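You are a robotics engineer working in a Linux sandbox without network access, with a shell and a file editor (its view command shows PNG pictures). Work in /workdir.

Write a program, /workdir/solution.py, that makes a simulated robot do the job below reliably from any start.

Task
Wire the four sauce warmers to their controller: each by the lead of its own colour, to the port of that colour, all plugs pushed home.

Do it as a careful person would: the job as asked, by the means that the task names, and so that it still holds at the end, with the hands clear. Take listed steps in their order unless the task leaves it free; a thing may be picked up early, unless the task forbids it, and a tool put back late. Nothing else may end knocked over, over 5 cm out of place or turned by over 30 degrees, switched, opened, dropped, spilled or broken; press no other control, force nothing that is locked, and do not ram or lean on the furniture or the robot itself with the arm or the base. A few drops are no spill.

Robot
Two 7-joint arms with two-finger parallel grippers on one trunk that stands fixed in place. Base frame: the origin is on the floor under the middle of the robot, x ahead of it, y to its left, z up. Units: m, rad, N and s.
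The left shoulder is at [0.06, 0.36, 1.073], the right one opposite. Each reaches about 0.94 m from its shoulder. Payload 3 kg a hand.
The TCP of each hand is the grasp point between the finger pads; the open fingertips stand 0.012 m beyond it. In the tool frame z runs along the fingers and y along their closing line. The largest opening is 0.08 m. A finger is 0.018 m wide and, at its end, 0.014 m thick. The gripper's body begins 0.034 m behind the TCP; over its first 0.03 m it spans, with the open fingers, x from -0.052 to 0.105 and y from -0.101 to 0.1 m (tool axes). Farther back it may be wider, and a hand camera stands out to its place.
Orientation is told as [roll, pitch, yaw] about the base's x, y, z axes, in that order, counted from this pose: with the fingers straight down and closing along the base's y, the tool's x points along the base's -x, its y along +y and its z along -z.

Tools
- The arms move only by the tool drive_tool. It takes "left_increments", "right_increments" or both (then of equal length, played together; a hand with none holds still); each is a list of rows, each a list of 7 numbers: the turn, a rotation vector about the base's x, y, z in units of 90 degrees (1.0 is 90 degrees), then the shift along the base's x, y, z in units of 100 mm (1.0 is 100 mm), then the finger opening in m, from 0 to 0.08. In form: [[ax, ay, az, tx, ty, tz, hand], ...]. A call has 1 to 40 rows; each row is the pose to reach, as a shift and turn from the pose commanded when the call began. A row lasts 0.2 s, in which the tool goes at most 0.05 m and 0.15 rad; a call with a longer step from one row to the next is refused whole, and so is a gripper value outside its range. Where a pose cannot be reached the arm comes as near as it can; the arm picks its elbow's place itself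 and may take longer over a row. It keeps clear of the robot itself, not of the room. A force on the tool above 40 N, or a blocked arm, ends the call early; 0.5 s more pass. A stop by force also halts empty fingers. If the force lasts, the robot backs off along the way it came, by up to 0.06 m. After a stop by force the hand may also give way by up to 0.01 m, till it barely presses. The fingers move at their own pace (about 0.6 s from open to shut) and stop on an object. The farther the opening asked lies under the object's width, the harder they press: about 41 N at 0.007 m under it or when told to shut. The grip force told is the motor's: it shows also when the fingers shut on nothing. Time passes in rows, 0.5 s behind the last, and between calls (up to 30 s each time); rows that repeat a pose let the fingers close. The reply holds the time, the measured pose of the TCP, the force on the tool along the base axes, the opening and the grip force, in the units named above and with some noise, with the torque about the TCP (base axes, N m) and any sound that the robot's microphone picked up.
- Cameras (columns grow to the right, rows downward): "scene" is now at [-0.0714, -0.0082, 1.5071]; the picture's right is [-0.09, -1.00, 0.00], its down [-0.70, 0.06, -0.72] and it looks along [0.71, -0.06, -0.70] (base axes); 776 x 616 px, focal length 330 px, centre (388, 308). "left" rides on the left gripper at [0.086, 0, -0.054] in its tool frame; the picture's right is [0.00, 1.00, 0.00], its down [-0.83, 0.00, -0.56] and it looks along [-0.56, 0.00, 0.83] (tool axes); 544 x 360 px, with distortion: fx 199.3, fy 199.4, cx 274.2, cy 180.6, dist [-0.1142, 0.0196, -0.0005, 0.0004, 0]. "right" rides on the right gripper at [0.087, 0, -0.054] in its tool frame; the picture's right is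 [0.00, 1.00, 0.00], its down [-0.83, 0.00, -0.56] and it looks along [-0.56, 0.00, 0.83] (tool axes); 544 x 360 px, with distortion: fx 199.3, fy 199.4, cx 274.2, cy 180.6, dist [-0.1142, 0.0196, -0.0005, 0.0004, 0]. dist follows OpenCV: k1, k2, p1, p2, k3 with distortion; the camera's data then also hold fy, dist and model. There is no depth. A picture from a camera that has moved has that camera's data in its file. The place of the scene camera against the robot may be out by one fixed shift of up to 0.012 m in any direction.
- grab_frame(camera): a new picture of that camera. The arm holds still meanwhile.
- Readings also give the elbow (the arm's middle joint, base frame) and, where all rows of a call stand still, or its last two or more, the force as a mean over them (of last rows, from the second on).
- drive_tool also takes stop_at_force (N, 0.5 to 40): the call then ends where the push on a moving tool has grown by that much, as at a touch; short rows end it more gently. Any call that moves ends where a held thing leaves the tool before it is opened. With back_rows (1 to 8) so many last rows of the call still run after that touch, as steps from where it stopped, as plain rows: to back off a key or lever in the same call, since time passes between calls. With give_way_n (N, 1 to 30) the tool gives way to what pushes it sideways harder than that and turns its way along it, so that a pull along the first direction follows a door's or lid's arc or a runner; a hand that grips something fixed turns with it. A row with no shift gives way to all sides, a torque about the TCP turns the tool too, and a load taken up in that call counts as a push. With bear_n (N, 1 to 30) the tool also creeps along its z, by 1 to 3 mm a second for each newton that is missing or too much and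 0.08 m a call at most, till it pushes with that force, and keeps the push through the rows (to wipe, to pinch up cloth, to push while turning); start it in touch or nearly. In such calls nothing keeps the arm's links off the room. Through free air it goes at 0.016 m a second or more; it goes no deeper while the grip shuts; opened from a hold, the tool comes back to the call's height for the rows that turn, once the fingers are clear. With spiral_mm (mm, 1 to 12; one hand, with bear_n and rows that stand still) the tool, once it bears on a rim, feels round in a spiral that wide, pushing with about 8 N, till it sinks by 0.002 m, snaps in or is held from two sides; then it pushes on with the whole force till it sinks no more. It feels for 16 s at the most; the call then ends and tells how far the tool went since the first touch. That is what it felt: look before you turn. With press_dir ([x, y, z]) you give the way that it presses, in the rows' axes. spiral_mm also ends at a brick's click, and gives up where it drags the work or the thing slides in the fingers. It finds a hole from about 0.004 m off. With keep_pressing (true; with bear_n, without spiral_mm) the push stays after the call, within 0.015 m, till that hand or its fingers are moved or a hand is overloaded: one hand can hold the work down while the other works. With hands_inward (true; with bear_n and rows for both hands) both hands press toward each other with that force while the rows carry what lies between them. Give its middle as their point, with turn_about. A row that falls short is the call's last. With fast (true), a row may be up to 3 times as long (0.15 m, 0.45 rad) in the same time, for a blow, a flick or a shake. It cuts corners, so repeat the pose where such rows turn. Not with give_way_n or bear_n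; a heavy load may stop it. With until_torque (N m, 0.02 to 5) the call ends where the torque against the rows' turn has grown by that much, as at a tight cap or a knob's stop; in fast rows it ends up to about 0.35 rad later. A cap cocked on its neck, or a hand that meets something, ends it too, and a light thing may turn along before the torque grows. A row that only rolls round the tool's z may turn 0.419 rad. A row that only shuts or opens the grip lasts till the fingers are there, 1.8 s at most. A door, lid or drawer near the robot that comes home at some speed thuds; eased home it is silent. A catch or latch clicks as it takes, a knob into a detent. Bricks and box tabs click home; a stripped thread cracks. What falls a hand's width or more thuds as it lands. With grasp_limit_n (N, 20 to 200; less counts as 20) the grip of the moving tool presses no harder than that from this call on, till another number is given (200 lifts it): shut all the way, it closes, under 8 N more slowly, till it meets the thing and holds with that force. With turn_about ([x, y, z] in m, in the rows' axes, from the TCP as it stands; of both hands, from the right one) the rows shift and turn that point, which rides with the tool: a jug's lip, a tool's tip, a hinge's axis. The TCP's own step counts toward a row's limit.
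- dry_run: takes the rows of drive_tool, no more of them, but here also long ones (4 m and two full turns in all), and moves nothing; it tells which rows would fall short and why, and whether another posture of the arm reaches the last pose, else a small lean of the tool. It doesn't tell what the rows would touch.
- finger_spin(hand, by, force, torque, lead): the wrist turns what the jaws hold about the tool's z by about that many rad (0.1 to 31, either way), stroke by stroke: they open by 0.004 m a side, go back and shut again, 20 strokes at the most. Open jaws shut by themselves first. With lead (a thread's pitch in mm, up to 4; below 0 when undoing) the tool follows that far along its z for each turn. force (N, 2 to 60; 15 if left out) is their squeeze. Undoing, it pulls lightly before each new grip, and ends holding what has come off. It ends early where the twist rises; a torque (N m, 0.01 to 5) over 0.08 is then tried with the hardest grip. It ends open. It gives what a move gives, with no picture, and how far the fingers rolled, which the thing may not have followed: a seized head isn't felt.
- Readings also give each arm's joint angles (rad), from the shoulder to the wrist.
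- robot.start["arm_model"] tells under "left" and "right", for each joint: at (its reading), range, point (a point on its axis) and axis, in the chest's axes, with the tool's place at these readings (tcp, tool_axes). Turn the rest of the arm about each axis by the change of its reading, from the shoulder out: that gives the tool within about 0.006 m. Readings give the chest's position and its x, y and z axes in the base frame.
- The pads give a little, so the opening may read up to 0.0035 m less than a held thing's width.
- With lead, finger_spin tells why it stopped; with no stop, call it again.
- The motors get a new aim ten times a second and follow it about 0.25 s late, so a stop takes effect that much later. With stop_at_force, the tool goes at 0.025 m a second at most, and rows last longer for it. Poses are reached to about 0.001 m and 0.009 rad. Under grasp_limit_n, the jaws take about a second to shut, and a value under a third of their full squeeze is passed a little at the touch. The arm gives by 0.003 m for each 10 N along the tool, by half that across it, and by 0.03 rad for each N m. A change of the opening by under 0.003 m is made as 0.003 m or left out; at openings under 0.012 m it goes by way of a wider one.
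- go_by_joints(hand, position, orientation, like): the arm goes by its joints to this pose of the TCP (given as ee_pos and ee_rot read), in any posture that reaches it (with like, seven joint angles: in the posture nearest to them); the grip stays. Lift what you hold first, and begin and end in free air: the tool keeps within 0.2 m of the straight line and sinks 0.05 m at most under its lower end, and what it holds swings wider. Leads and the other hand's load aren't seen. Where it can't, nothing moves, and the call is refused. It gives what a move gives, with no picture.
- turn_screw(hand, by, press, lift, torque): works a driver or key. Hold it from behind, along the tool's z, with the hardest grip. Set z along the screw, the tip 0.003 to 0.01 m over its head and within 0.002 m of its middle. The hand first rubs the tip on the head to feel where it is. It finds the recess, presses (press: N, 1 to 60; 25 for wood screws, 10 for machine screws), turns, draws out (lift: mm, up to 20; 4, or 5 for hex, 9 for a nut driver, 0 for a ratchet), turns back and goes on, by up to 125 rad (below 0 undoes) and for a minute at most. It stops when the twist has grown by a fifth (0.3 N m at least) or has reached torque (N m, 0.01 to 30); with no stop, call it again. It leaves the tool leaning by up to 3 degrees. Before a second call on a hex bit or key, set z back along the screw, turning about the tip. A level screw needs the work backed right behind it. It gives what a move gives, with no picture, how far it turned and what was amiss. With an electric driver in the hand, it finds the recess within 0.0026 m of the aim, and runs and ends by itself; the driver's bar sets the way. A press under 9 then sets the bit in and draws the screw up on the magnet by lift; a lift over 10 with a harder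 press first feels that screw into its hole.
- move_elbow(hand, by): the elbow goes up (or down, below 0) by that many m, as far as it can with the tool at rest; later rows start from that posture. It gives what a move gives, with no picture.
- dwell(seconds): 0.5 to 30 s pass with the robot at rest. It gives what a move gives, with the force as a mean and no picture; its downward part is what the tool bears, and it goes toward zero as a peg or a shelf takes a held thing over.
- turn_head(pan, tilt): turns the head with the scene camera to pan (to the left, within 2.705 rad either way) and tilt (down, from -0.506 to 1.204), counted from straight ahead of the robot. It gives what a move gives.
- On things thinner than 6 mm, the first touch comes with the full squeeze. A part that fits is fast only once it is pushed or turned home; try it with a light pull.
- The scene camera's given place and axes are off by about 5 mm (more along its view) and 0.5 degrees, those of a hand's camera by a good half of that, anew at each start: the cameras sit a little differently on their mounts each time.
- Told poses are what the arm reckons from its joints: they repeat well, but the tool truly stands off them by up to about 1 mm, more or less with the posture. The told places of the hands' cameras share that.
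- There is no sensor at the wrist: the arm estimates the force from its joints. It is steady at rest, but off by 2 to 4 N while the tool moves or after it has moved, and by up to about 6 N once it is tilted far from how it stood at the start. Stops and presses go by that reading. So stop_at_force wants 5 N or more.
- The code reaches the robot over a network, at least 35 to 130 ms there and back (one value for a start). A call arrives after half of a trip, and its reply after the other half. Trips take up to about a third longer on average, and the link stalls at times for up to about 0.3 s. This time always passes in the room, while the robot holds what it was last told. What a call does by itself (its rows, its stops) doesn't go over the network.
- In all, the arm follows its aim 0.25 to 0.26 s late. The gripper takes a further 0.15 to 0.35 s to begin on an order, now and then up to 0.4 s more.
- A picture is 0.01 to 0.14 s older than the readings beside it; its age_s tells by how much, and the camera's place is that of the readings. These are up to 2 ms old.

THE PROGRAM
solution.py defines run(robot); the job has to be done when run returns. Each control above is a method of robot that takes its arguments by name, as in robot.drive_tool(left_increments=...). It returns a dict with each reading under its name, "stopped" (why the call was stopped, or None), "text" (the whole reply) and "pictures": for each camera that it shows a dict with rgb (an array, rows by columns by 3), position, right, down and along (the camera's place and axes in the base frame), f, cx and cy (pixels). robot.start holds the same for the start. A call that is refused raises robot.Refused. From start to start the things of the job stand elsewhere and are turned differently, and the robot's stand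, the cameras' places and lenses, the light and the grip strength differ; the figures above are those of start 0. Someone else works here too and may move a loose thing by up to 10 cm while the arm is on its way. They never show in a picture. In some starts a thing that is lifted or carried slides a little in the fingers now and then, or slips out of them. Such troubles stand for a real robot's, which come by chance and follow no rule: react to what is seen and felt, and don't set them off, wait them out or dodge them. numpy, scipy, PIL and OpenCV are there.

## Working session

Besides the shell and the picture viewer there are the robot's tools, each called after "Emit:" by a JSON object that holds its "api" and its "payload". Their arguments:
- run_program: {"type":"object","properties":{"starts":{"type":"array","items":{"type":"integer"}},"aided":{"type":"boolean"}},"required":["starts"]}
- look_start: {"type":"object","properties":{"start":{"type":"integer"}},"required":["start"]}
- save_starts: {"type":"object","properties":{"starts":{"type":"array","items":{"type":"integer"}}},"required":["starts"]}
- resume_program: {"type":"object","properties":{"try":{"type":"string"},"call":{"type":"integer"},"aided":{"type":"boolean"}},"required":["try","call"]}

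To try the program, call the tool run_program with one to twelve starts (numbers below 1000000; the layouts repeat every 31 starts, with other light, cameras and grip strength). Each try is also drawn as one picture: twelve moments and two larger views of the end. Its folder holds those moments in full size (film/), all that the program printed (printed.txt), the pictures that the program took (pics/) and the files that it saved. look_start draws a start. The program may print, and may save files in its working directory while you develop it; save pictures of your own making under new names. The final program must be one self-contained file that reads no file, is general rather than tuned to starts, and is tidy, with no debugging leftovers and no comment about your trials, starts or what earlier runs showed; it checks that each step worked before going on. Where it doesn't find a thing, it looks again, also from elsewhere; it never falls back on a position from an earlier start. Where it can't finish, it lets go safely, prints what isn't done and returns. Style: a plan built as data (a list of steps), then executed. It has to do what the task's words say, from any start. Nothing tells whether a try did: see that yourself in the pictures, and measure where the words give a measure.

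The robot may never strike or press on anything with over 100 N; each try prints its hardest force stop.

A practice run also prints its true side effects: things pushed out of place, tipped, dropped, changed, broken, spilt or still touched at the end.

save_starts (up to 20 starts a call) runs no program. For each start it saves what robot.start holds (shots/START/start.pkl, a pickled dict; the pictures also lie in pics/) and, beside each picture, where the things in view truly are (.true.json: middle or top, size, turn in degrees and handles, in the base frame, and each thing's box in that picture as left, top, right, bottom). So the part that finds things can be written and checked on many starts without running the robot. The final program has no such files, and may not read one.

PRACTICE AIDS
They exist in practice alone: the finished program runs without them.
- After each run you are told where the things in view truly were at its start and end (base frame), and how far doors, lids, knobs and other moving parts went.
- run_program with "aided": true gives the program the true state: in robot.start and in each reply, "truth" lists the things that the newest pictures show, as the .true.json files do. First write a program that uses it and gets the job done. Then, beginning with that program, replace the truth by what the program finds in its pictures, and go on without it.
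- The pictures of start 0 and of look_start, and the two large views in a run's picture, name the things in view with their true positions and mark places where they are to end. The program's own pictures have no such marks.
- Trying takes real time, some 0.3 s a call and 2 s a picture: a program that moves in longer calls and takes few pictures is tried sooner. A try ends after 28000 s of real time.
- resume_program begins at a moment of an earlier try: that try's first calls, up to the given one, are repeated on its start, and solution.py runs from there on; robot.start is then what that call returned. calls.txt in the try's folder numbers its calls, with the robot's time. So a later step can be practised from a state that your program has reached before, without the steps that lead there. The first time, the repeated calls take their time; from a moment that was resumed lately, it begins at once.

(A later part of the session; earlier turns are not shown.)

Emit:
{"api": "run_program", "payload": {"starts": [0,1,2,3,4,5,7,8,10,20], "aided": true}}

```text
start 0: the program ran to its end; ended at 106 s after 127 calls; force stops 0; side effects: sw yellow lead a is still touched; picture: runs/013_start0/film.png
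truly, at the start (base frame, m): red lead middle [0.65, -0.385, 0.742]; red plug middle [0.612, -0.239, 0.746], turned -68.0 degrees; red plug middle [0.655, -0.234, 0.746], turned 11.0 degrees; yellow lead middle [0.64, 0.295, 0.742]; yellow plug middle [0.623, 0.145, 0.747], turned -90.0 degrees; yellow plug middle [0.665, 0.146, 0.746], turned 74.0 degrees; green lead middle [0.717, -0.239, 0.742]; green plug middle [0.628, -0.117, 0.746], turned -128.0 degrees; green plug middle [0.667, -0.097, 0.746], turned 28.0 degrees; blue lead middle [0.612, 0.151, 0.742]; blue plug middle [0.668, 0.011, 0.746], turned 163.0 degrees; blue plug middle [0.706, 0.033, 0.746], turned 130.0 degrees; gravy warmer middle [0.851, 0.295, 0.808], turned -84.0 degrees; curry warmer middle [0.86, 0.14, 0.808], turned -90.0 degrees
truly, at the end (base frame, m): red lead middle [0.65, -0.385, 0.742]; red plug middle [0.612, -0.239, 0.746], turned -68.0 degrees; red plug middle [0.655, -0.234, 0.746], turned 11.0 degrees; yellow lead middle [0.582, 0.146, 0.744]; yellow plug middle [0.755, 0.139, 0.774], turned -126.0 degrees; yellow plug middle [0.68, 0.153, 0.746], turned 9.0 degrees; green lead middle [0.717, -0.239, 0.742]; green plug middle [0.628, -0.117, 0.746], turned -128.0 degrees; green plug middle [0.667, -0.097, 0.746], turned 28.0 degrees; blue lead middle [0.602, 0.113, 0.743]; blue plug middle [0.694, -0.019, 0.746], turned -174.0 degrees; blue plug middle [0.707, 0.029, 0.746], turned -130.0 degrees; curry warmer middle [0.869, 0.139, 0.808], turned -90.0 degrees; gravy warmer middle [0.851, 0.295, 0.808], turned -84.0 degrees; warmer controller middle [0.845, -0.045, 0.771], turned -82.0 degrees; pesto warmer middle [0.919, -0.236, 0.808], turned -89.0 degrees

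start 1: the program ran to its end; ended at 121 s after 147 calls; force stops 0; side effects: sw yellow lead a is still touched; picture: runs/013_start1/film.png
truly, at the start (base frame, m): red lead middle [0.583, -0.134, 0.742]; red plug middle [0.557, 0.015, 0.746], turned -73.0 degrees; red plug middle [0.601, 0.016, 0.746], turned 6.0 degrees; yellow lead middle [0.555, 0.298, 0.743]; yellow plug middle [0.541, 0.145, 0.746], turned 118.0 degrees; yellow plug middle [0.584, 0.152, 0.746], turned -115.0 degrees; green lead middle [0.786, -0.21, 0.742]; green plug middle [0.679, -0.104, 0.746], turned -42.0 degrees; green plug middle [0.714, -0.078, 0.746], turned -141.0 degrees; blue lead middle [0.62, 0.242, 0.743]; blue plug middle [0.634, 0.095, 0.746], turned -3.0 degrees; blue plug middle [0.677, 0.1, 0.746], turned 25.0 degrees; gravy warmer middle [0.782, 0.329, 0.808], turned -85.0 degrees; curry warmer middle [0.81, 0.19, 0.808], turned -90.0 degrees; warmer controller middle [0.827, 0.004, 0.771], turned -85.0 degrees; pesto warmer middle [0.899, -0.186, 0.808], turned -101.0 degrees
truly, at the end (base frame, m): red lead middle [0.583, -0.134, 0.742]; red plug middle [0.557, 0.015, 0.746], turned -73.0 degrees; red plug middle [0.601, 0.016, 0.746], turned 6.0 degrees; yellow lead middle [0.567, 0.242, 0.748]; yellow plug middle [0.703, 0.189, 0.774], turned 119.0 degrees; yellow plug middle [0.609, 0.142, 0.747], turned -107.0 degrees; green lead middle [0.786, -0.21, 0.742]; green plug middle [0.679, -0.104, 0.746], turned -42.0 degrees; green plug middle [0.714, -0.078, 0.746], turned -141.0 degrees; blue lead middle [0.621, 0.242, 0.743]; blue plug middle [0.634, 0.094, 0.746], turned 12.0 degrees; blue plug middle [0.677, 0.1, 0.746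], turned 43.0 degrees; curry warmer middle [0.817, 0.19, 0.808], turned -89.0 degrees; gravy warmer middle [0.782, 0.329, 0.808], turned -85.0 degrees; warmer controller middle [0.848, 0.005, 0.771], turned -95.0 degrees; pesto warmer middle [0.899, -0.186, 0.808], turned -101.0 degrees

start 2: the program ran to its end; ended at 57 s after 54 calls; force stops 0; side effects: sw yellow lead a is still touched; picture: runs/013_start2/film.png
truly, at the start (base frame, m): red lead middle [0.58, -0.286, 0.742]; red plug middle [0.555, -0.137, 0.746], turned -74.0 degrees; red plug middle [0.599, -0.137, 0.746], turned 5.0 degrees; yellow lead middle [0.504, 0.263, 0.739]; yellow plug middle [0.545, 0.118, 0.746], turned -135.0 degrees; yellow plug middle [0.585, 0.136, 0.746], turned -154.0 degrees; green lead middle [0.692, -0.2, 0.742]; green plug middle [0.648, -0.056, 0.746], turned -147.0 degrees; green plug middle [0.692, -0.049, 0.746], turned 8.0 degrees; blue lead middle [0.617, 0.224, 0.742]; blue plug middle [0.67, 0.083, 0.746], turned -139.0 degrees; blue plug middle [0.709, 0.104, 0.746], turned 0.0 degrees; gravy warmer middle [0.764, 0.326, 0.808], turned -90.0 degrees; curry warmer middle [0.817, 0.183, 0.808], turned -91.0 degrees; pesto warmer middle [0.831, -0.195, 0.808], turned -90.0 degrees; cream warmer middle [0.864, -0.344, 0.808], turned -99.0 degrees
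truly, at the end (base frame, m): red lead middle [0.58, -0.286, 0.742]; red plug middle [0.555, -0.137, 0.746], turned -74.0 degrees; red plug middle [0.599, -0.137, 0.746], turned 5.0 degrees; yellow lead middle [0.558, 0.122, 0.75]; yellow plug middle [0.724, 0.075, 0.778], turned -12.0 degrees; yellow plug middle [0.649, 0.114, 0.746], turned -170.0 degrees; green lead middle [0.692, -0.2, 0.742]; green plug middle [0.648, -0.056, 0.746], turned -147.0 degrees; green plug middle [0.692, -0.049, 0.746], turned 8.0 degrees; blue lead middle [0.619, 0.224, 0.742]; blue plug middle [0.672, 0.083, 0.746], turned 25.0 degrees; blue plug middle [0.709, 0.104, 0.746], turned 0.0 degrees; warmer controller middle [0.802, 0.011, 0.772], turned -87.0 degrees; curry warmer middle [0.817, 0.183, 0.808], turned -91.0 degrees; gravy warmer middle [0.764, 0.326, 0.808], turned -90.0 degrees; pesto warmer middle [0.831, -0.195, 0.808], turned -90.0 degrees
Traceback (most recent call last):
  File "solution.py", line 1400, in run
    try: _run(_SPY)
         ~~~~^^^^^^
  File "solution.py", line 1436, in _run
    arm.go(pose, stride=0.012)
    ~~~~~~^^^^^^^^^^^^^^^^^^^^
  File "solution.py", line 828, in go
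    raise Trouble(f"the {self.hand} arm fell short")
<run_path>.Trouble: the left arm fell short

start 3: the program ran to its end; ended at 57 s after 54 calls; force stops 0; side effects: sw controller was pushed out of place; sw yellow lead b is still touched; picture: runs/013_start3/film.png
truly, at the start (base frame, m): red lead middle [0.58, -0.224, 0.742]; red plug middle [0.576, -0.073, 0.746], turned -18.0 degrees; red plug middle [0.62, -0.079, 0.746], turned -3.0 degrees; yellow lead middle [0.529, 0.227, 0.717]; yellow plug middle [0.591, 0.095, 0.747], turned -57.0 degrees; yellow plug middle [0.627, 0.122, 0.746], turned -110.0 degrees; green lead middle [0.695, -0.243, 0.742]; green plug middle [0.675, -0.094, 0.746], turned -156.0 degrees; green plug middle [0.719, -0.094, 0.746], turned -1.0 degrees; blue lead middle [0.69, 0.144, 0.742]; blue plug middle [0.624, 0.008, 0.746], turned 124.0 degrees; blue plug middle [0.666, -0.005, 0.746], turned -4.0 degrees; pesto warmer middle [0.847, -0.235, 0.808], turned -84.0 degrees; curry warmer middle [0.86, 0.141, 0.808], turned -87.0 degrees; cream warmer middle [0.857, -0.379, 0.808], turned -86.0 degrees; gravy warmer middle [0.852, 0.284, 0.808], turned -91.0 degrees
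truly, at the end (base frame, m): red lead middle [0.58, -0.224, 0.742]; red plug middle [0.576, -0.073, 0.746], turned -20.0 degrees; red plug middle [0.62, -0.079, 0.746], turned -3.0 degrees; yellow lead middle [0.569, -0.012, 0.75]; yellow plug middle [0.634, 0.068, 0.746], turned 123.0 degrees; yellow plug middle [0.72, 0.011, 0.809], turned 9.0 degrees; green lead middle [0.695, -0.243, 0.742]; green plug middle [0.675, -0.094, 0.746], turned -156.0 degrees; green plug middle [0.719, -0.094, 0.746], turned -1.0 degrees; blue lead middle [0.69, 0.144, 0.742]; blue plug middle [0.624, 0.008, 0.746], turned -26.0 degrees; blue plug middle [0.666, -0.005, 0.746], turned -4.0 degrees; warmer controller middle [0.811, -0.033, 0.785], turned -73.0 degrees; curry warmer middle [0.86, 0.141, 0.808], turned -87.0 degrees; pesto warmer middle [0.847, -0.235, 0.808], turned -84.0 degrees; gravy warmer middle [0.852, 0.284, 0.808], turned -91.0 degrees
oal, opening)
    ~~~~~~~~~~^^^^^^^^^^^^^^^^^^^^
  File "solution.py", line 1035, in cross
    arm.go(*self.bench.route(arm.pose, goal, 2 * PLUG_HALF_WIDTH, 0.07), stride=0.025)
    ~~~~~~^^^^^^^^^^^^^^^^^^^^^^^^^^^^^^^^^^^^^^^^^^^^^^^^^^^^^^^^^^^^^^^^^^^^^^^^^^^^
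  File "solution.py", line 828, in go
    raise Trouble(f"the {self.hand} arm fell short")
<run_path>.Trouble: the left arm fell short

start 4: the program ran to its end; ended at 113 s after 132 calls; force stops 0; side effects: sw yellow lead a is still touched; picture: runs/013_start4/film.png
truly, at the start (base frame, m): red lead middle [0.574, -0.278, 0.742]; red plug middle [0.542, -0.131, 0.746], turned 75.0 degrees; red plug middle [0.584, -0.129, 0.746], turned 2.0 degrees; yellow lead middle [0.605, 0.265, 0.742]; yellow plug middle [0.538, 0.13, 0.746], turned 163.0 degrees; yellow plug middle [0.58, 0.116, 0.746], turned -53.0 degrees; green lead middle [0.615, -0.265, 0.744]; green plug middle [0.646, -0.117, 0.746], turned 60.0 degrees; green plug middle [0.682, -0.132, 0.746], turned -27.0 degrees; blue lead middle [0.707, 0.114, 0.742]; blue plug middle [0.634, -0.013, 0.746], turned -117.0 degrees; blue plug middle [0.673, -0.033, 0.746], turned -117.0 degrees; curry warmer middle [0.833, 0.199, 0.808], turned -88.0 degrees; gravy warmer middle [0.853, 0.347, 0.808], turned -77.0 degrees; pesto warmer middle [0.843, -0.186, 0.808], turned -90.0 degrees
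truly, at the end (base frame, m): red lead middle [0.574, -0.278, 0.742]; red plug middle [0.542, -0.131, 0.746], turned 75.0 degrees; red plug middle [0.584, -0.129, 0.746], turned 2.0 degrees; yellow lead middle [0.582, 0.19, 0.748]; yellow plug middle [0.728, 0.197, 0.777], turned -137.0 degrees; yellow plug middle [0.643, 0.044, 0.746], turned 80.0 degrees; green lead middle [0.615, -0.265, 0.744]; green plug middle [0.646, -0.117, 0.746], turned 60.0 degrees; green plug middle [0.682, -0.132, 0.746], turned -27.0 degrees; blue lead middle [0.707, 0.114, 0.742]; blue plug middle [0.634, -0.013, 0.746], turned -163.0 degrees; blue plug middle [0.673, -0.033, 0.746], turned -117.0 degrees; curry warmer middle [0.841, 0.2, 0.808], turned -89.0 degrees; gravy warmer middle [0.853, 0.347, 0.808], turned -77.0 degrees; warmer controller middle [0.824, 0.007, 0.771], turned -88.0 degrees; pesto warmer middle [0.843, -0.186, 0.808], turned -90.0 degrees

start 5: the program ran to its end; ended at 79 s after 86 calls; force stops 0; side effects: sw yellow lead a is still touched; picture: runs/013_start5/film.png
truly, at the start (base frame, m): red lead middle [0.599, -0.232, 0.743]; red plug middle [0.594, -0.072, 0.746], turned 36.0 degrees; red plug middle [0.623, -0.095, 0.746], turned 9.0 degrees; yellow lead middle [0.641, 0.227, 0.742]; yellow plug middle [0.695, 0.085, 0.746], turned 121.0 degrees; yellow plug middle [0.733, 0.108, 0.746], turned -174.0 degrees; green lead middle [0.662, -0.169, 0.743]; green plug middle [0.671, -0.02, 0.746], turned -177.0 degrees; green plug middle [0.715, -0.027, 0.746], turned 129.0 degrees; blue lead middle [0.668, 0.318, 0.743]; blue plug middle [0.67, 0.16, 0.748], turned 1.0 degrees; blue plug middle [0.725, 0.183, 0.746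], turned -97.0 degrees; pesto warmer middle [0.829, -0.082, 0.808], turned -88.0 degrees; cream warmer middle [0.869, -0.267, 0.808], turned -107.0 degrees; curry warmer middle [0.837, 0.284, 0.808], turned -83.0 degrees
truly, at the end (base frame, m): red lead middle [0.599, -0.232, 0.743]; red plug middle [0.594, -0.072, 0.746], turned 36.0 degrees; red plug middle [0.623, -0.095, 0.746], turned 9.0 degrees; yellow lead middle [0.626, 0.209, 0.749]; yellow plug middle [0.732, 0.149, 0.775], turned 5.0 degrees; yellow plug middle [0.733, 0.108, 0.746], turned 136.0 degrees; green lead middle [0.662, -0.169, 0.743]; green plug middle [0.671, -0.02, 0.746], turned -177.0 degrees; green plug middle [0.715, -0.027, 0.746], turned 129.0 degrees; blue lead middle [0.668, 0.318, 0.743]; blue plug middle [0.67, 0.16, 0.747], turned -85.0 degrees; blue plug middle [0.725, 0.183, 0.746], turned -86.0 degrees; warmer controller middle [0.82, 0.098, 0.771], turned -79.0 degrees; curry warmer middle [0.837, 0.284, 0.808], turned -83.0 degrees; pesto warmer middle [0.829, -0.082, 0.808], turned -88.0 degrees; gravy warmer middle [0.86, 0.435, 0.808], turned -90.0 degrees
Traceback (most recent call last):
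  File "solution.py", line 1400, in run
    try: _run(_SPY)
         ~~~~^^^^^^
  File "solution.py", line 1436, in _run
    arm.go(pose, stride=0.012)
    ~~~~~~^^^^^^^^^^^^^^^^^^^^
  File "solution.py", line 828, in go
    raise Trouble(f"the {self.hand} arm fell short")
<run_path>.Trouble: the left arm fell short

start 7: the program ran to its end; ended at 61 s after 57 calls; force stops 0; side effects: sw controller was pushed out of place; sw yellow lead b is still touched; picture: runs/013_start7/film.png
truly, at the start (base frame, m): red lead middle [0.617, -0.242, 0.743]; red plug middle [0.558, -0.101, 0.746], turned 27.0 degrees; red plug middle [0.595, -0.096, 0.746], turned 54.0 degrees; yellow lead middle [0.504, 0.264, 0.739]; yellow plug middle [0.547, 0.119, 0.746], turned -134.0 degrees; yellow plug middle [0.587, 0.138, 0.746], turned -155.0 degrees; green lead middle [0.65, -0.158, 0.743]; green plug middle [0.624, -0.012, 0.746], turned 175.0 degrees; green plug middle [0.667, -0.006, 0.746], turned 88.0 degrees; blue lead middle [0.688, 0.35, 0.742]; blue plug middle [0.678, 0.2, 0.746], turned 113.0 degrees; blue plug middle [0.722, 0.203, 0.746], turned 78.0 degrees; pesto warmer middle [0.791, -0.138, 0.808], turned -91.0 degrees; gravy warmer middle [0.773, 0.39, 0.808], turned -85.0 degrees; curry warmer middle [0.827, 0.232, 0.808], turned -89.0 degrees; cream warmer middle [0.816, -0.275, 0.808], turned -96.0 degrees
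truly, at the end (base frame, m): red lead middle [0.617, -0.242, 0.743]; red plug middle [0.558, -0.101, 0.746], turned 27.0 degrees; red plug middle [0.595, -0.096, 0.746], turned 54.0 degrees; yellow lead middle [0.538, 0.214, 0.762]; yellow plug middle [0.549, 0.091, 0.746], turned -118.0 degrees; yellow plug middle [0.662, 0.122, 0.808], turned -1.0 degrees; green lead middle [0.65, -0.158, 0.743]; green plug middle [0.624, -0.012, 0.746], turned 175.0 degrees; green plug middle [0.667, -0.006, 0.746], turned 88.0 degrees; blue lead middle [0.688, 0.35, 0.742]; blue plug middle [0.678, 0.2, 0.746], turned 113.0 degrees; blue plug middle [0.722, 0.203, 0.746], turned 78.0 degrees; warmer controller middle [0.743, 0.062, 0.784], turned -84.0 degrees; curry warmer middle [0.827, 0.232, 0.808], turned -89.0 degrees; gravy warmer middle [0.773, 0.39, 0.808], turned -85.0 degrees; pesto warmer middle [0.791, -0.138, 0.808], turned -91.0 degrees
oal, opening)
    ~~~~~~~~~~^^^^^^^^^^^^^^^^^^^^
  File "solution.py", line 1035, in cross
    arm.go(*self.bench.route(arm.pose, goal, 2 * PLUG_HALF_WIDTH, 0.07), stride=0.025)
    ~~~~~~^^^^^^^^^^^^^^^^^^^^^^^^^^^^^^^^^^^^^^^^^^^^^^^^^^^^^^^^^^^^^^^^^^^^^^^^^^^^
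  File "solution.py", line 828, in go
    raise Trouble(f"the {self.hand} arm fell short")
<run_path>.Trouble: the left arm fell short

start 8: the program ran to its end; ended at 29 s after 26 calls; force stops 0; side effects: none; picture: runs/013_start8/film.png
truly, at the start (base frame, m): red lead middle [0.551, -0.364, 0.742]; red plug middle [0.53, -0.215, 0.746], turned -75.0 degrees; red plug middle [0.574, -0.215, 0.746], turned 4.0 degrees; yellow lead middle [0.545, 0.157, 0.742]; yellow plug middle [0.543, 0.005, 0.746], turned 48.0 degrees; yellow plug middle [0.586, 0.012, 0.746], turned 100.0 degrees; green lead middle [0.625, -0.258, 0.742]; green plug middle [0.569, -0.115, 0.746], turned 107.0 degrees; green plug middle [0.613, -0.113, 0.746], turned 74.0 degrees; blue lead middle [0.626, 0.128, 0.742]; blue plug middle [0.653, -0.018, 0.746], turned -52.0 degrees; blue plug middle [0.696, -0.008, 0.746], turned 106.0 degrees; curry warmer middle [0.815, 0.081, 0.808], turned -96.0 degrees; gravy warmer middle [0.829, 0.243, 0.808], turned -81.0 degrees
truly, at the end (base frame, m): red lead middle [0.551, -0.364, 0.742]; red plug middle [0.53, -0.215, 0.746], turned -75.0 degrees; red plug middle [0.574, -0.215, 0.746], turned 4.0 degrees; yellow lead middle [0.545, 0.157, 0.742]; yellow plug middle [0.543, 0.005, 0.746], turned 48.0 degrees; yellow plug middle [0.586, 0.012, 0.746], turned 100.0 degrees; green lead middle [0.625, -0.258, 0.742]; green plug middle [0.569, -0.115, 0.746], turned 107.0 degrees; green plug middle [0.613, -0.113, 0.746], turned 74.0 degrees; blue lead middle [0.626, 0.128, 0.742]; blue plug middle [0.653, -0.018, 0.746], turned -52.0 degrees; blue plug middle [0.696, -0.008, 0.746], turned 106.0 degrees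; warmer controller middle [0.802, -0.107, 0.771], turned -89.0 degrees; curry warmer middle [0.815, 0.081, 0.808], turned -96.0 degrees; pesto warmer middle [0.768, -0.302, 0.808], turned -92.0 degrees; gravy warmer middle [0.829, 0.243, 0.808], turned -81.0 degrees
py", line 1400, in run
    try: _run(_SPY)
         ~~~~^^^^^^
  File "solution.py", line 1415, in _run
    job.calibrate(); job.survey(); bench.table_z = 0.74
                     ~~~~~~~~~~^^
  File "solution.py", line 1084, in survey
    raise Trouble(f"found no loose {colour} plug" if len(bench.boxes) > len(COLOURS) else "not all boxes were found")
<run_path>.Trouble: not all boxes were found

start 10: the program ran to its end; ended at 68 s after 59 calls; force stops 0; side effects: sw controller was pushed out of place; sw yellow lead a is still touched; picture: runs/013_start10/film.png
truly, at the start (base frame, m): red lead middle [0.641, -0.267, 0.742]; red plug middle [0.622, -0.118, 0.746], turned -76.0 degrees; red plug middle [0.666, -0.119, 0.746], turned 3.0 degrees; yellow lead middle [0.705, 0.184, 0.743]; yellow plug middle [0.603, 0.073, 0.746], turned -132.0 degrees; yellow plug middle [0.639, 0.049, 0.746], turned -124.0 degrees; green lead middle [0.689, -0.373, 0.742]; green plug middle [0.681, -0.222, 0.746], turned -161.0 degrees; green plug middle [0.725, -0.227, 0.746], turned -6.0 degrees; blue lead middle [0.734, 0.114, 0.743]; blue plug middle [0.691, -0.027, 0.746], turned 168.0 degrees; blue plug middle [0.724, -0.036, 0.746], turned 149.0 degrees; curry warmer middle [0.877, 0.082, 0.808], turned -90.0 degrees; gravy warmer middle [0.866, 0.238, 0.808], turned -93.0 degrees; warmer controller middle [0.831, -0.102, 0.771], turned -91.0 degrees
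truly, at the end (base frame, m): red lead middle [0.641, -0.267, 0.742]; red plug middle [0.622, -0.118, 0.746], turned -76.0 degrees; red plug middle [0.666, -0.119, 0.746], turned 3.0 degrees; yellow lead middle [0.666, 0.098, 0.765]; yellow plug middle [0.722, -0.032, 0.811], turned 4.0 degrees; yellow plug middle [0.646, 0.028, 0.747], turned -141.0 degrees; green lead middle [0.689, -0.373, 0.742]; green plug middle [0.681, -0.222, 0.746], turned -161.0 degrees; green plug middle [0.725, -0.227, 0.746], turned -6.0 degrees; blue lead middle [0.731, 0.113, 0.743]; blue plug middle [0.691, -0.031, 0.746], turned -33.0 degrees; blue plug middle [0.724, -0.036, 0.746], turned -3.0 degrees; warmer controller middle [0.807, -0.09, 0.785], turned -81.0 degrees; curry warmer middle [0.877, 0.082, 0.808], turned -90.0 degrees; pesto warmer middle [0.856, -0.282, 0.808], turned -85.0 degrees; gravy warmer middle [0.866, 0.238, 0.808], turned -93.0 degrees
oal, opening)
    ~~~~~~~~~~^^^^^^^^^^^^^^^^^^^^
  File "solution.py", line 1035, in cross
    arm.go(*self.bench.route(arm.pose, goal, 2 * PLUG_HALF_WIDTH, 0.07), stride=0.025)
    ~~~~~~^^^^^^^^^^^^^^^^^^^^^^^^^^^^^^^^^^^^^^^^^^^^^^^^^^^^^^^^^^^^^^^^^^^^^^^^^^^^
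  File "solution.py", line 828, in go
    raise Trouble(f"the {self.hand} arm fell short")
<run_path>.Trouble: the left arm fell short

start 20: the program ran to its end; ended at 150 s after 168 calls; force stops 0; side effects: sw yellow lead a is still touched; picture: runs/013_start20/film.png
truly, at the start (base frame, m): red lead middle [0.63, -0.097, 0.742]; red plug middle [0.606, 0.03, 0.746], turned 167.0 degrees; red plug middle [0.643, 0.054, 0.746], turned 92.0 degrees; yellow lead middle [0.609, 0.279, 0.742]; yellow plug middle [0.554, 0.152, 0.746], turned 34.0 degrees; yellow plug middle [0.591, 0.126, 0.746], turned 55.0 degrees; green lead middle [0.673, -0.266, 0.742]; green plug middle [0.653, -0.124, 0.746], turned 162.0 degrees; green plug middle [0.696, -0.114, 0.746], turned 88.0 degrees; blue lead middle [0.672, 0.377, 0.742]; blue plug middle [0.657, 0.227, 0.746], turned -170.0 degrees; blue plug middle [0.701, 0.229, 0.746], turned -26.0 degrees; gravy warmer middle [0.833, 0.402, 0.808], turned -67.0 degrees; cream warmer middle [0.808, -0.294, 0.808], turned -98.0 degrees; curry warmer middle [0.867, 0.229, 0.808], turned -85.0 degrees; pesto warmer middle [0.864, -0.139, 0.808], turned -98.0 degrees
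truly, at the end (base frame, m): red lead middle [0.63, -0.097, 0.742]; red plug middle [0.606, 0.03, 0.746], turned 167.0 degrees; red plug middle [0.643, 0.054, 0.746], turned 87.0 degrees; yellow lead middle [0.642, 0.202, 0.745]; yellow plug middle [0.795, 0.219, 0.776], turned -173.0 degrees; yellow plug middle [0.631, 0.083, 0.746], turned 166.0 degrees; green lead middle [0.673, -0.266, 0.742]; green plug middle [0.653, -0.124, 0.746], turned 162.0 degrees; green plug middle [0.696, -0.114, 0.746], turned 88.0 degrees; blue lead middle [0.672, 0.377, 0.742]; blue plug middle [0.657, 0.227, 0.746], turned 1.0 degrees; blue plug middle [0.701, 0.229, 0.746], turned -157.0 degrees; curry warmer middle [0.918, 0.235, 0.808], turned -83.0 degrees; gravy warmer middle [0.833, 0.402, 0.808], turned -67.0 degrees; warmer controller middle [0.866, 0.04, 0.771], turned -111.0 degrees; pesto warmer middle [0.864, -0.139, 0.808], turned -98.0 degrees
```

```bash
cd /workdir/runs && for s in 0 1 20; do echo == $s; grep -v "^  #" 013_start$s/log.txt | grep -v "^held\|^hover\|err" | sed -E 's/ +/ /g; s/\[ /[/g' | cut -c1-120; done
```

```text
== 0
BOX the yellow port slow True [780.9 -56.2 774.7] y10.6 [781. -56. 774.6] y10.6 0.9373 roll 0.0000
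 gap0 [-86. 66. 3.]
 slow 0 hand [4.2 -0.3 0.7] F [-1.3 -0.2 0.8] box [0. 0.] plug [4. 0. 0.] 
 slow 1 hand [5.7 -0. 0.6] F [-3.1 1.8 2.8] box [0. 0.] plug [5. 0. 0.] 
 slow 2 hand [6.8 -0.2 0.6] F [-6.1 3.3 4.2] box [0. 0.] plug [7. 1. 0.] 
 slow 3 hand [8. -0.3 0.7] F [-8. 3. 4.2] box [0. 0.] plug [8. 0. 0.] 
 slow 4 hand [9.7 -0.3 0.7] F [-8.2 2.9 4.4] box [0. 0.] plug [9. 0. 0.] 
 slow 5 hand [12.1 -0.3 0.7] F [-7.5 2.8 4.1] box [0. 0.] plug [12. -0. 0.] SNAP 
 slow 6 hand [12.4 -0.4 0.7] F [-11.3 4.2 4.8] box [0. 0.] plug [12. -0. 0.] 
 slow 7 hand [12.5 -0.5 0.8] F [-18.3 5.9 6.2] box [0. 0.] plug [12. -0. 0.] 
 slow 8 hand [13.4 -0.5 0.7] F [-21.8 8.2 7.5] box [1. -0.] plug [13. -0. 0.] 
 slow 9 hand [15.5 -0.3 0.3] F [-20.6 6.5 5.9] box [2. -0.] plug [15. 0. 0.] 
 slow end hand [15.5 -0.3 0.3] F [-20.6 6.5 5.9] box [2. -0.] plug [15. 0. 0.] 
 slow out hand [-16.9 -0.2 0.4] F [0.8 -0.9 -0.7] box [2. -0.] plug [-17. 0. 0.] 
BOX the yellow port down True [783. -55.4 774.6] y9.9 [782.6 -55.3 774.9] y9.9 0.9375 roll 0.0000
 gap0 [-87. 66. 3.]
 down 0 hand [3.8 0.2 -0.2] F [-0.6 0.2 -0.7] box [0. 0.] plug [4. 0. 0.] 
 down 1 hand [5.5 0.3 -0.1] F [-2.4 1.7 -1.9] box [0. 0.] plug [6. -0. 0.] 
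 down 2 hand [7.1 0.5 0.2] F [-5.7 3.3 -1.1] box [0. 0.] plug [7. -0. 0.] 
 down 3 hand [8.3 0.4 0.1] F [-8. 4.9 1.9] box [0. 0.] plug [8. 1. 0.] 
 down 4 hand [9.4 0.3 0. ] F [-9.9 6.1 2.2] box [0. 0.] plug [9. 0. 0.] 
 down 5 hand [12.1 0.2 0.1] F [-9.6 6.4 2.1] box [0. 0.] plug [12. -0. 0.] SNAP 
 down end hand [12.1 0.2 0.1] F [-9.6 6.4 2.1] box [0. 0.] plug [12. -0. 0.] SNAP 
 down out hand [-26.1 -0.8 -1.3] F [-0.3 -0.8 0.6] box [0. 0.] plug [-25. -1. -1.] 
BOX the yellow port fast True [783.1 -55.5 774.6] y9.8 [782.7 -55.4 774.8] y9.8 0.9380 roll 0.0000
 gap0 [-87. 65. 3.]
 fast hand [19.3 0.4 0.2] F [-13.7 4.1 4.8] box [5. -2.] plug [19. 1. 0.] SNAP 
 fast out hand [-15.5 -0. -0.3] F [0.5 -1.3 0.9] box [5. -2.] plug [-15. 1. 0.] 
BOX the yellow warmer slow True [796.4 139.5 774.4] y-0.2 [796.2 139.5 774.5] y-0.1 0.8454 roll 0.0000
 gap0 [-93. -0. -33.]
 slow 0 hand [4. -0.4 -0.2] F [0.3 -0.9 0.7] box [0. 0.] plug [4. 0. 0.] 
 slow 1 hand [5.8 -0.2 -1.1] F [-0.8 -0.1 -1. ] box [0. 0.] plug [6. 0. -1.] 
 slow 2 hand [7.1 -0.4 -0.7] F [-2.2 -0. -1.1] box [0. 0.] plug [7. 0. -1.] 
 slow 3 hand [8.6 -0.3 -1. ] F [-5. 0.9 -0.4] box [0. 0.] plug [8. 0. -1.] 
 slow 4 hand [9.8 -0.4 -1. ] F [-8.8 0.5 -0.4] box [0. 0.] plug [10. 0. -1.] 
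 slow 5 hand [11.2 -0.3 -1. ] F [-8. 0.6 -0.6] box [0. 0.] plug [11. 0. -1.] 
 slow 6 hand [13.5 -0.4 -0.8] F [-8.4 0.5 -0.3] box [0. 0.] plug [14. 0. -1.] SNAP 
 slow 7 hand [13.6 -0.4 -0.8] F [-12.2 1.2 0.3] box [0. 0.] plug [14. 0. -1.] 
 slow 8 hand [13.9 -0.5 -0.7] F [-18.9 2.4 1.8] box [0. 0.] plug [14. 0. -1.] 
 slow 9 hand [15.9 -0.9 -0.9] F [-21.6 2.6 3.4] box [2. 0.] plug [16. -1. -1.] 
 slow 10 hand [17.6 -1.3 -0.9] F [-21.4 1.5 3. ] box [4. -1.] plug [18. -1. -1.] 
 slow end hand [17.6 -1.3 -0.9] F [-21.4 1.5 3. ] box [4. -1.] plug [18. -1. -1.] 
 slow out hand [-16. -0.3 0.1] F [-0.3 -0.8 -1.1] box [3. 0.] plug [-16. -0. 0.] 
BOX the yellow warmer down True [799.6 139. 774.6] y-0.3 [799.6 139. 774.7] y-0.2 0.8085 roll 0.0000
 gap0 [-91. -1. -34.]
 down 0 hand [2.8 0.2 -0.1] F [0.6 0.2 1.7] box [0. 0.] plug [3. 1. 0.] 
 down 1 hand [4.7 0.2 -0.1] F [-0.8 0.9 1.1] box [0. 0.] plug [5. 1. 0.] 
 down 2 hand [5.9 0.2 -0.1] F [-2.6 1.8 1. ] box [0. 0.] plug [6. 1. 0.] 
 down 3 hand [7.5 -0.1 0. ] F [-5.8 2.9 4.8] box [0. 0.] plug [7. 1. 0.] 
 down 4 hand [9.3 -0.1 -0.2] F [-7.2 3.6 5.4] box [0. 0.] plug [9. 1. 0.] 
 down 5 hand [11.3 0. -0.1] F [-7.1 3. 4.8] box [0. 0.] plug [11. 1. 0.] SNAP 
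 down end hand [11.3 0. -0.1] F [-7.1 3. 4.8] box [0. 0.] plug [11. 1. 0.] SNAP 
 down out hand [-26.7 -0.9 -2.6] F [2.1 1.5 -1. ] box [0. 0.] plug [-27. -0. -3.] 
BOX the yellow warmer fast True [799.7 138.9 774.3] y-0.2 [799.2 138.9 774.6] y-0.1 0.8421 roll 0.0000
 gap0 [-91. -1. -34.]
 fast hand [19.1 -0.2 -0.6] F [-14.1 -0.4 4.7] box [6. -1.] plug [18. 0. 0.] SNAP 
 fast out hand [-16.2 -0.1 -0.2] F [3.2 -0.5 0.5] box [6. -1.] plug [-17. -0. 0.] 
== 1
BOX the yellow port slow True [768.4 -2.2 773.4] y5.5 [768. -2.2 773.7] y5.5 0.9004 roll 0.0000
 gap0 [-86. 66. 6.]
 slow 0 hand [3.5 -0.3 0.5] F [-0.6 -0.7 0. ] box [0. 0.] plug [3. 1. 0.] 
 slow 1 hand [3.5 -0.4 0.4] F [-5.6 0.5 1. ] box [0. 0.] plug [3. -0. 0.] 
 slow 2 hand [6.8 0.5 -2.8] F [-1.6 0.6 -3.5] box [1. -0.] plug [6. 1. -3.] 
 slow 3 hand [7.6 0.5 -2.6] F [-3.1 1.2 -2.9] box [1. -0.] plug [7. 1. -3.] 
 slow 4 hand [8.8 0.7 -2.6] F [-5.6 2.4 -2.1] box [1. -0.] plug [8. 1. -3.] 
 slow 5 hand [10.9 0.5 -2.6] F [-6.4 1.5 -2.2] box [1. -0.] plug [10. 1. -3.] 
 slow 6 hand [13.1 0.6 -2.7] F [-5.8 2. -1.4] box [1. -0.] plug [13. 1. -3.] SNAP 
 slow 7 hand [13.3 0.7 -2.7] F [-12.1 4. -0.1] box [1. -0.] plug [13. 1. -3.] 
 slow 8 hand [16.1 1.8 -2.6] F [-11.3 5.6 -1.2] box [2. 1.] plug [15. 3. -3.] 
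 slow 9 hand [17.9 2.1 -2.8] F [-12.1 4.7 -0.6] box [3. 1.] plug [17. 2. -3.] 
 slow 10 hand [19.9 2.9 -2.7] F [-13.7 6.7 -0.1] box [5. 1.] plug [19. 3. -3.] 
 slow end hand [19.9 2.9 -2.7] F [-13.7 6.7 -0.1] box [5. 1.] plug [19. 3. -3.] 
 slow out hand [-15.9 -0.3 0.2] F [2.3 0.8 -0.2] box [5. 1.] plug [-16. 1. 0.] 
BOX the yellow port down True [772.4 0.8 773.3] y3.4 [771.8 1.1 773.8] y3.6 0.8853 roll 0.0000
 gap0 [-88. 66. 7.]
 down 0 hand [4.1 0.1 0.1] F [-0.9 0.3 0.5] box [0. 0.] plug [4. -0. 0.] 
 down 1 hand [4.1 0. 0.1] F [-6.3 1. 1.6] box [0. 0.] plug [4. -0. 0.] 
 down 2 hand [4.1 0. 0.1] F [-12.6 2.6 3.1] box [0. 0.] plug [4. -0. 1.] 
 down 3 hand [4.9 -1. -0.6] F [-17.6 1.9 6.7] box [0. 0.] plug [5. -1. -1.] 
 down 4 hand [8.6 -1. -1.6] F [-11.6 -0.9 5.3] box [2. -0.] plug [9. -2. -1.] 
 down 5 hand [10.1 -0.8 -1.9] F [-12. -0.8 4.9] box [3. -0.] plug [10. -1. -2.] 
 down 6 hand [12.8 -0.5 -1.9] F [-10.7 -0.7 3.2] box [5. -0.] plug [13. -1. -2.] 
 down 7 hand [14.8 -0.8 -2. ] F [-10.7 -0.6 3. ] box [6. -0.] plug [15. -1. -2.] 
 down 8 hand [16.4 -0.4 -1.9] F [-12.2 1.1 3.8] box [7. -0.] plug [16. -1. -2.] 
 down 9 hand [19. -0.5 -2.1] F [-11.8 1.1 2.9] box [9. -1.] plug [19. -1. -2.] 
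 down 10 hand [20.2 -0.6 -1.8] F [-12.3 2. 3.7] box [10. -1.] plug [20. -1. -2.] 
 down 11 hand [21.4 -0.9 -2.1] F [-13.4 1.7 4.7] box [10. -1.] plug [21. -1. -2.] 
 down 12 hand [24. -0.8 -2.7] F [-11.5 2. 5. ] box [12. -1.] plug [24. -0. -2.] 
 down 13 hand [26.1 -0.7 -2. ] F [-11.8 2.5 3.5] box [13. -1.] plug [26. -1. -2.] 
 down 14 hand [28. -0.9 -2.5] F [-10.9 2.6 3.6] box [15. -1.] plug [28. -1. -2.] 
 down 15 hand [30.4 -0.8 -2.2] F [-12.2 2.5 3.6] box [16. -1.] plug [30. -1. -2.] 
 down end hand [30.4 -0.8 -2.2] F [-12.2 2.5 3.6] box [16. -1.] plug [30. -1. -2.] 
 down out hand [-5.4 -0.3 -2.2] F [1. -1. 1.1] box [16. -1.] plug [-6. -1. -2.] 
BOX the yellow port fast False [771.8 1.1 773.8] y3.6 [777.1 2.8 775. ] y2.2 0.1873 roll 0.0000
 gap0 [-99. 67. 8.]
 fast hand [23.6 0.1 -0.7] F [-0.8 0.4 -0.4] box [0. 0.] plug [23. 0. 0.] 
 fast out hand [-16. -0.5 -0.3] F [-0.5 -0.7 -0.1] box [0. 0.] plug [-16. -0. 0.] 
BOX the yellow warmer slow True [745.4 190.4 772.9] y1.1 [744.9 190.4 773.3] y0.9 0.6837 roll 0.0000
 gap0 [-93. 2. -35.]
 slow 0 hand [4.5 -0.4 0.9] F [-0.7 -1.1 1. ] box [0. 0.] plug [4. -1. 1.] 
 slow 1 hand [6.1 -0.6 1.1] F [-1.1 -1. 1.4] box [0. 0.] plug [6. -1. 1.] 
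 slow 2 hand [7.1 -0.8 1.2] F [-3. -0.8 1.6] box [0. 0.] plug [7. -1. 1.] 
 slow 3 hand [8.5 -0.7 1.2] F [-5.5 -0.9 2.7] box [0. 0.] plug [8. -1. 1.] 
 slow 4 hand [9.9 -1. 1.2] F [-8.3 0. 3.4] box [0. 0.] plug [10. -1. 1.] 
 slow 5 hand [12.2 -0.8 1.1] F [-7.2 0.2 4.1] box [0. 0.] plug [12. -1. 1.] 
 slow 6 hand [13.5 -0.9 1.2] F [-8. -0.1 4.1] box [0. 0.] plug [14. -1. 1.] SNAP 
 slow 7 hand [13.5 -0.9 1.3] F [-15.8 0.7 6.1] box [0. 0.] plug [14. -1. 1.] 
 slow 8 hand [13.5 -0.8 1.3] F [-22.2 1. 7.6] box [0. 0.] plug [14. -1. 1.] 
 slow 9 hand [15. -1. 1.5] F [-24.1 0.6 7.6] box [1. -0.] plug [15. -1. 1.] 
 slow 10 hand [16.1 -1.3 1.1] F [-25.6 1.3 7.6] box [2. -0.] plug [16. -2. 1.] 
 slow end hand [16.1 -1.3 1.1] F [-25.6 1.3 7.6] box [2. -0.] plug [16. -2. 1.] 
 slow out hand [-15.7 0.4 0.5] F [0.8 0.1 1.3] box [2. -0.] plug [-16. -1. 0.] 
BOX the yellow warmer down True [747.2 189.6 773.3] y1.4 [746.9 189.5 773.5] y1.2 0.6632 roll 0.0000
 gap0 [-93. 1. -34.]
 down 0 hand [4.8 0.2 0.4] F [-0.5 -0.1 -0.1] box [0. 0.] plug [5. -0. 0.] 
 down 1 hand [5.5 0.6 0.3] F [-1.6 2.5 0.1] box [0. 0.] plug [6. -0. 0.] 
 down 2 hand [7. 0.3 0.2] F [-3.6 3.1 0.4] box [0. 0.] plug [7. -0. 0.] 
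 down 3 hand [9.2 0.4 0.3] F [-7.8 3.1 5.2] box [0. 0.] plug [9. -0. 0.] 
 down 4 hand [10.7 0.3 0.2] F [-9.1 3.5 5.8] box [0. 0.] plug [11. -0. 0.] 
 down 5 hand [12.8 0.5 0.2] F [-9.2 3.9 5.7] box [0. 0.] plug [13. -0. 0.] SNAP 
 down end hand [12.8 0.5 0.2] F [-9.2 3.9 5.7] box [0. 0.] plug [13. -0. 0.] SNAP 
 down out hand [-25.4 -0.5 -2.4] F [0.2 -0.1 -1.7] box [0. 0.] plug [-26. -0. -3.] 
BOX the yellow warmer fast True [746.9 189.4 773.3] y1.7 [746.8 189.4 773.4] y1.6 0.6667 roll 0.0000
 gap0 [-94. 3. -34.]
 fast hand [17.7 -1.9 0. ] F [-21.5 -0.4 6.1] box [3. -0.] plug [18. -2. 0.] SNAP 
 fast out hand [-15.2 -0.9 0.3] F [0.7 -0.4 1. ] box [5. -0.] plug [-15. -1. 0.] 
== 20
BOX the yellow port slow True [764.1 47.2 773.6] y-0.9 [763.8 47.3 773.9] y-0.8 0.8876 roll 0.0000
 gap0 [-86. 67. 8.]
 slow 0 hand [3.4 -0.4 -1. ] F [-3.7 0.1 1.9] box [0. 0.] plug [3. -1. -1.] 
 slow 1 hand [3.4 -0.4 -0.9] F [-9.3 -0. 2.6] box [0. 0.] plug [3. -1. -1.] 
 slow 2 hand [3.5 -0.5 -0.8] F [-16.2 1.1 5.8] box [0. 0.] plug [3. -1. -1.] 
 slow 3 hand [5.9 -0.4 -0.7] F [-16.1 0.5 4.2] box [2. 0.] plug [5. -1. -1.] 
 slow 4 hand [7.7 -0.6 -0.4] F [-17.1 0.4 5.3] box [3. 0.] plug [7. -1. 0.] 
 slow 5 hand [9.7 -0.7 -0.1] F [-19.1 1.1 4.8] box [4. 0.] plug [9. -1. 0.] 
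 slow 6 hand [11.2 -0.9 -0.1] F [-20.4 2.6 3.8] box [5. 0.] plug [10. -2. 0.] 
 slow 7 hand [14.4 -0.1 -0.3] F [-15.7 1.5 4.1] box [7. 0.] plug [13. -1. 0.] 
 slow 8 hand [16.8 -0.1 -0.8] F [-10.5 0.2 3. ] box [8. 0.] plug [16. -1. -1.] 
 slow 9 hand [19.2 0.3 -0.9] F [-9.9 -0.5 1.6] box [10. 0.] plug [18. -1. -1.] 
 slow 10 hand [20.9 0.2 -0.8] F [-12.4 -0.2 3. ] box [11. 0.] plug [20. -1. 0.] 
 slow 11 hand [23.3 0.4 -0.7] F [-11.3 -1. 4.5] box [12. -1.] plug [22. -1. -1.] 
 slow 12 hand [25.2 0.5 -0.5] F [-12.4 -0.9 2.1] box [13. -1.] plug [24. -1. -1.] 
 slow 13 hand [26.8 0.7 -1. ] F [-11. -0. 2.8] box [15. -1.] plug [25. 0. -1.] 
 slow 14 hand [28.4 0.5 -0.8] F [-13.6 0. 2.4] box [16. -1.] plug [27. 0. -1.] 
 slow 15 hand [31.3 0.6 -1.3] F [-13. 1.4 1.3] box [17. -1.] plug [30. 0. -1.] 
 slow end hand [31.3 0.6 -1.3] F [-13. 1.4 1.3] box [17. -1.] plug [30. 0. -1.] 
 slow out hand [-5.1 0.3 0. ] F [0.4 -2.1 0.9] box [17. -1.] plug [-7. -0. 0.] 
BOX the yellow port down False [763.8 47.3 773.9] y-0.8 [778.3 42.2 774.1] y-9.0 0.3429 roll 0.0000
 gap0 [-89. 54. 9.]
 down 0 hand [4.3 -0.7 -0.2] F [-1. 0.5 0.6] box [0. 0.] plug [4. -0. 0.] 
 down 1 hand [5.9 -0.3 -0.6] F [-1.2 0.3 0.4] box [0. 0.] plug [6. -0. -1.] 
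 down 2 hand [6. -0.4 -0.5] F [-8.7 2. 2.4] box [0. 0.] plug [6. -0. -1.] 
 down 3 hand [6.2 -0.6 -1.7] F [-15.4 2. 4.8] box [0. 0.] plug [6. -0. -2.] 
 down 4 hand [8.8 -0.7 -3.3] F [-13.4 1.3 2.1] box [2. 0.] plug [9. -1. -3.] 
 down 5 hand [11. -0.6 -3.2] F [-13.1 1.5 2.8] box [4. -0.] plug [11. -0. -3.] 
 down 6 hand [12.6 -0.6 -2.8] F [-13.3 1.7 2.2] box [5. -0.] plug [12. -0. -3.] 
 down 7 hand [15. -0.5 -2.8] F [-13.4 1.9 1.6] box [6. -0.] plug [15. 0. -3.] 
 down 8 hand [16.5 -0.5 -3.2] F [-14.8 2.3 3.6] box [7. 0.] plug [16. -0. -3.] 
 down 9 hand [18.6 -0.5 -3.4] F [-13.4 2.1 1.5] box [9. -1.] plug [18. -0. -3.] 
 down 10 hand [21.3 -0.5 -3.2] F [-11.8 3.4 1.6] box [11. -0.] plug [21. 0. -3.] 
 down 11 hand [22.9 -0.3 -2.9] F [-11.9 3.7 2.1] box [12. -0.] plug [22. 0. -3.] 
 down 12 hand [25. -0.1 -2.6] F [-14.2 2.2 3.9] box [13. -1.] plug [25. 1. -3.] 
 down 13 hand [26.8 0.2 -2.5] F [-14.3 3. 4.8] box [14. -1.] plug [26. 0. -3.] 
 down 14 hand [29.1 0.4 -2.9] F [-14.7 2.8 2.5] box [16. -0.] plug [29. 1. -3.] 
 down 15 hand [30.8 0.6 -3. ] F [-13.5 2.8 1. ] box [17. -0.] plug [30. 1. -3.] 
 down end hand [30.8 0.6 -3. ] F [-13.5 2.8 1. ] box [17. -0.] plug [30. 1. -3.] 
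 down out hand [-5.9 -0.7 -1.9] F [-0.4 1.1 0.4] box [17. -0.] plug [-6. 0. -2.] 
BOX the yellow port fast False [778.3 42.2 774.1] y-9.0 [791.2 35.1 774.1] y-18.2 0.2679 roll 0.0000
 gap0 [-88. 38. 9.]
 fast hand [21.1 1.4 -1.7] F [-10.5 3. -0.7] box [9. -0.] plug [16. 1. -2.] 
 fast out hand [-15.6 -0.9 0.7] F [2.3 0.7 1.9] box [9. -0.] plug [-20. 1. 1.] 
BOX the yellow warmer slow True [804.1 222.8 772.4] y5.6 [803.5 222.8 772.8] y5.6 0.6733 roll 0.0000
 gap0 [-95. 0. -34.]
 slow 0 hand [4.3 -0.5 0.6] F [-0.7 0.5 -1.7] box [0. 0.] plug [4. -0. 1.] 
 slow 1 hand [6.4 -0.7 0.5] F [0.1 0.8 -1.4] box [0. 0.] plug [6. -1. 1.] 
 slow 2 hand [7.1 -1.2 0.5] F [-3.8 1.3 -0.9] box [0. 0.] plug [7. -1. 1.] 
 slow 3 hand [7.1 -1.3 0.7] F [-10.5 1.2 1.2] box [0. 0.] plug [7. -2. 1.] 
 slow 4 hand [7.1 -1.3 0.7] F [-17.1 2.5 2.9] box [0. 0.] plug [7. -2. 1.] 
 slow 5 hand [7.7 -1.6 0.6] F [-21.3 2.3 3.3] box [0. 0.] plug [7. -2. 1.] 
 slow 6 hand [9.6 -1.7 0.1] F [-22.3 -0. 3.4] box [1. -0.] plug [9. -2. 0.] 
 slow 7 hand [12.5 -2. 0.1] F [-19.4 0.7 2.1] box [4. -0.] plug [11. -2. 0.] 
 slow 8 hand [16.5 -1.8 -0.1] F [-11.8 -0.1 -1.5] box [7. 0.] plug [15. -1. 0.] 
 slow 9 hand [18.6 -1.7 -0.1] F [-11.9 -0. 0.3] box [9. 0.] plug [17. -2. 0.] 
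 slow 10 hand [20.2 -1.7 -0.1] F [-11. -0.7 -0.3] box [11. -0.] plug [19. -2. 0.] 
 slow 11 hand [22.5 -1.7 -0.3] F [-10.3 -0.9 -1.2] box [13. 1.] plug [21. -2. 0.] 
 slow 12 hand [24.5 -1.6 -0.6] F [-12.2 -0. -0.3] box [15. 1.] plug [23. -1. 0.] 
 slow 13 hand [26.2 -2.1 -0.3] F [-14.8 -0.3 0.6] box [17. 0.] plug [25. -2. 0.] 
 slow 14 hand [28. -2. -0.5] F [-13.5 -0.1 1. ] box [19. 0.] plug [26. -2. -1.] 
 slow 15 hand [30.3 -2.2 -0.5] F [-12.9 0.3 -0.2] box [21. -0.] plug [28. -2. -1.] 
 slow end hand [30.3 -2.2 -0.5] F [-12.9 0.3 -0.2] box [21. -0.] plug [28. -2. -1.] 
 slow out hand [-4.9 -0.4 0.6] F [1.8 0.1 0.1] box [21. -0.] plug [-7. -0. 1.] 
BOX the yellow warmer down True [825. 224.3 773. ] y6.3 [825.5 224.3 772.8] y6.3 0.5949 roll 0.0000
 gap0 [-97. -0. -32.]
 down 0 hand [3.6 1.1 -0.5] F [0.2 -0.6 0.1] box [0. 0.] plug [3. 1. -1.] 
 down 1 hand [6.4 0.6 -0.2] F [0.1 0.5 -0.3] box [0. 0.] plug [6. 0. 0.] 
 down 2 hand [8.1 0.2 -0.4] F [-0.5 0.8 0.6] box [0. 0.] plug [8. 0. 0.] 
 down 3 hand [8.6 0.1 -2.3] F [-3.9 -1.1 1.5] box [0. 0.] plug [8. -1. -2.] 
 down 4 hand [8.6 0.1 -2.2] F [-13.1 0.7 3.8] box [0. 0.] plug [8. -1. -2.] 
 down 5 hand [10.4 -0.4 -2.5] F [-13.6 1. 3.8] box [2. -0.] plug [10. -1. -3.] 
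 down 6 hand [12.7 -0.5 -3.5] F [-11.4 -1.6 3.8] box [4. 1.] plug [12. -1. -3.] 
 down 7 hand [13.7 -0.6 -3.2] F [-11.4 0.1 3.1] box [5. 0.] plug [14. -2. -3.] 
 down 8 hand [15.6 -0.3 -2.6] F [-13.6 -1.2 2.9] box [7. 0.] plug [15. -1. -3.] 
 down 9 hand [18.3 -0.5 -3.1] F [-11.6 -0.7 2. ] box [9. 0.] plug [18. -1. -3.] 
 down 10 hand [20.3 -0.7 -2.9] F [-11.8 1.1 1.6] box [11. -0.] plug [20. -1. -3.] 
 down 11 hand [23.1 -0.8 -3.1] F [-11.4 -0.1 3.1] box [13. 1.] plug [22. -1. -3.] 
 down 12 hand [23.4 -0.6 -3.1] F [-12.4 0.1 3.8] box [14. 0.] plug [23. -2. -3.] 
 down 13 hand [27. -0.5 -3.3] F [-10.8 -1.1 2.1] box [17. 0.] plug [26. -1. -3.] 
 down 14 hand [27.7 -0.9 -3. ] F [-12.8 -0.2 2.9] box [18. 0.] plug [27. -1. -3.] 
 down 15 hand [29.5 -0.9 -3. ] F [-14.2 -1.8 2.6] box [20. -0.] plug [29. -1. -3.] 
 down end hand [29.5 -0.9 -3. ] F [-14.2 -1.8 2.6] box [20. -0.] plug [29. -1. -3.] 
 down out hand [-5.4 0.6 -2.8] F [2.2 -0. 1.4] box [20. -0.] plug [-6. 1. -3.] 
BOX the yellow warmer fast True [845.1 225.9 772.9] y7.0 [845.1 225.9 773. ] y7.1 0.5732 roll 0.0000
 gap0 [-97. -0. -32.]
 fast hand [20.9 -1.3 -2.2] F [-11.7 -0.5 -0.6] box [10. 1.] plug [20. -1. -2.] 
 fast out hand [-15.8 -0. -0.1] F [1.9 -3. 1. ] box [10. 1.] plug [-17. 0. 0.] 
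```

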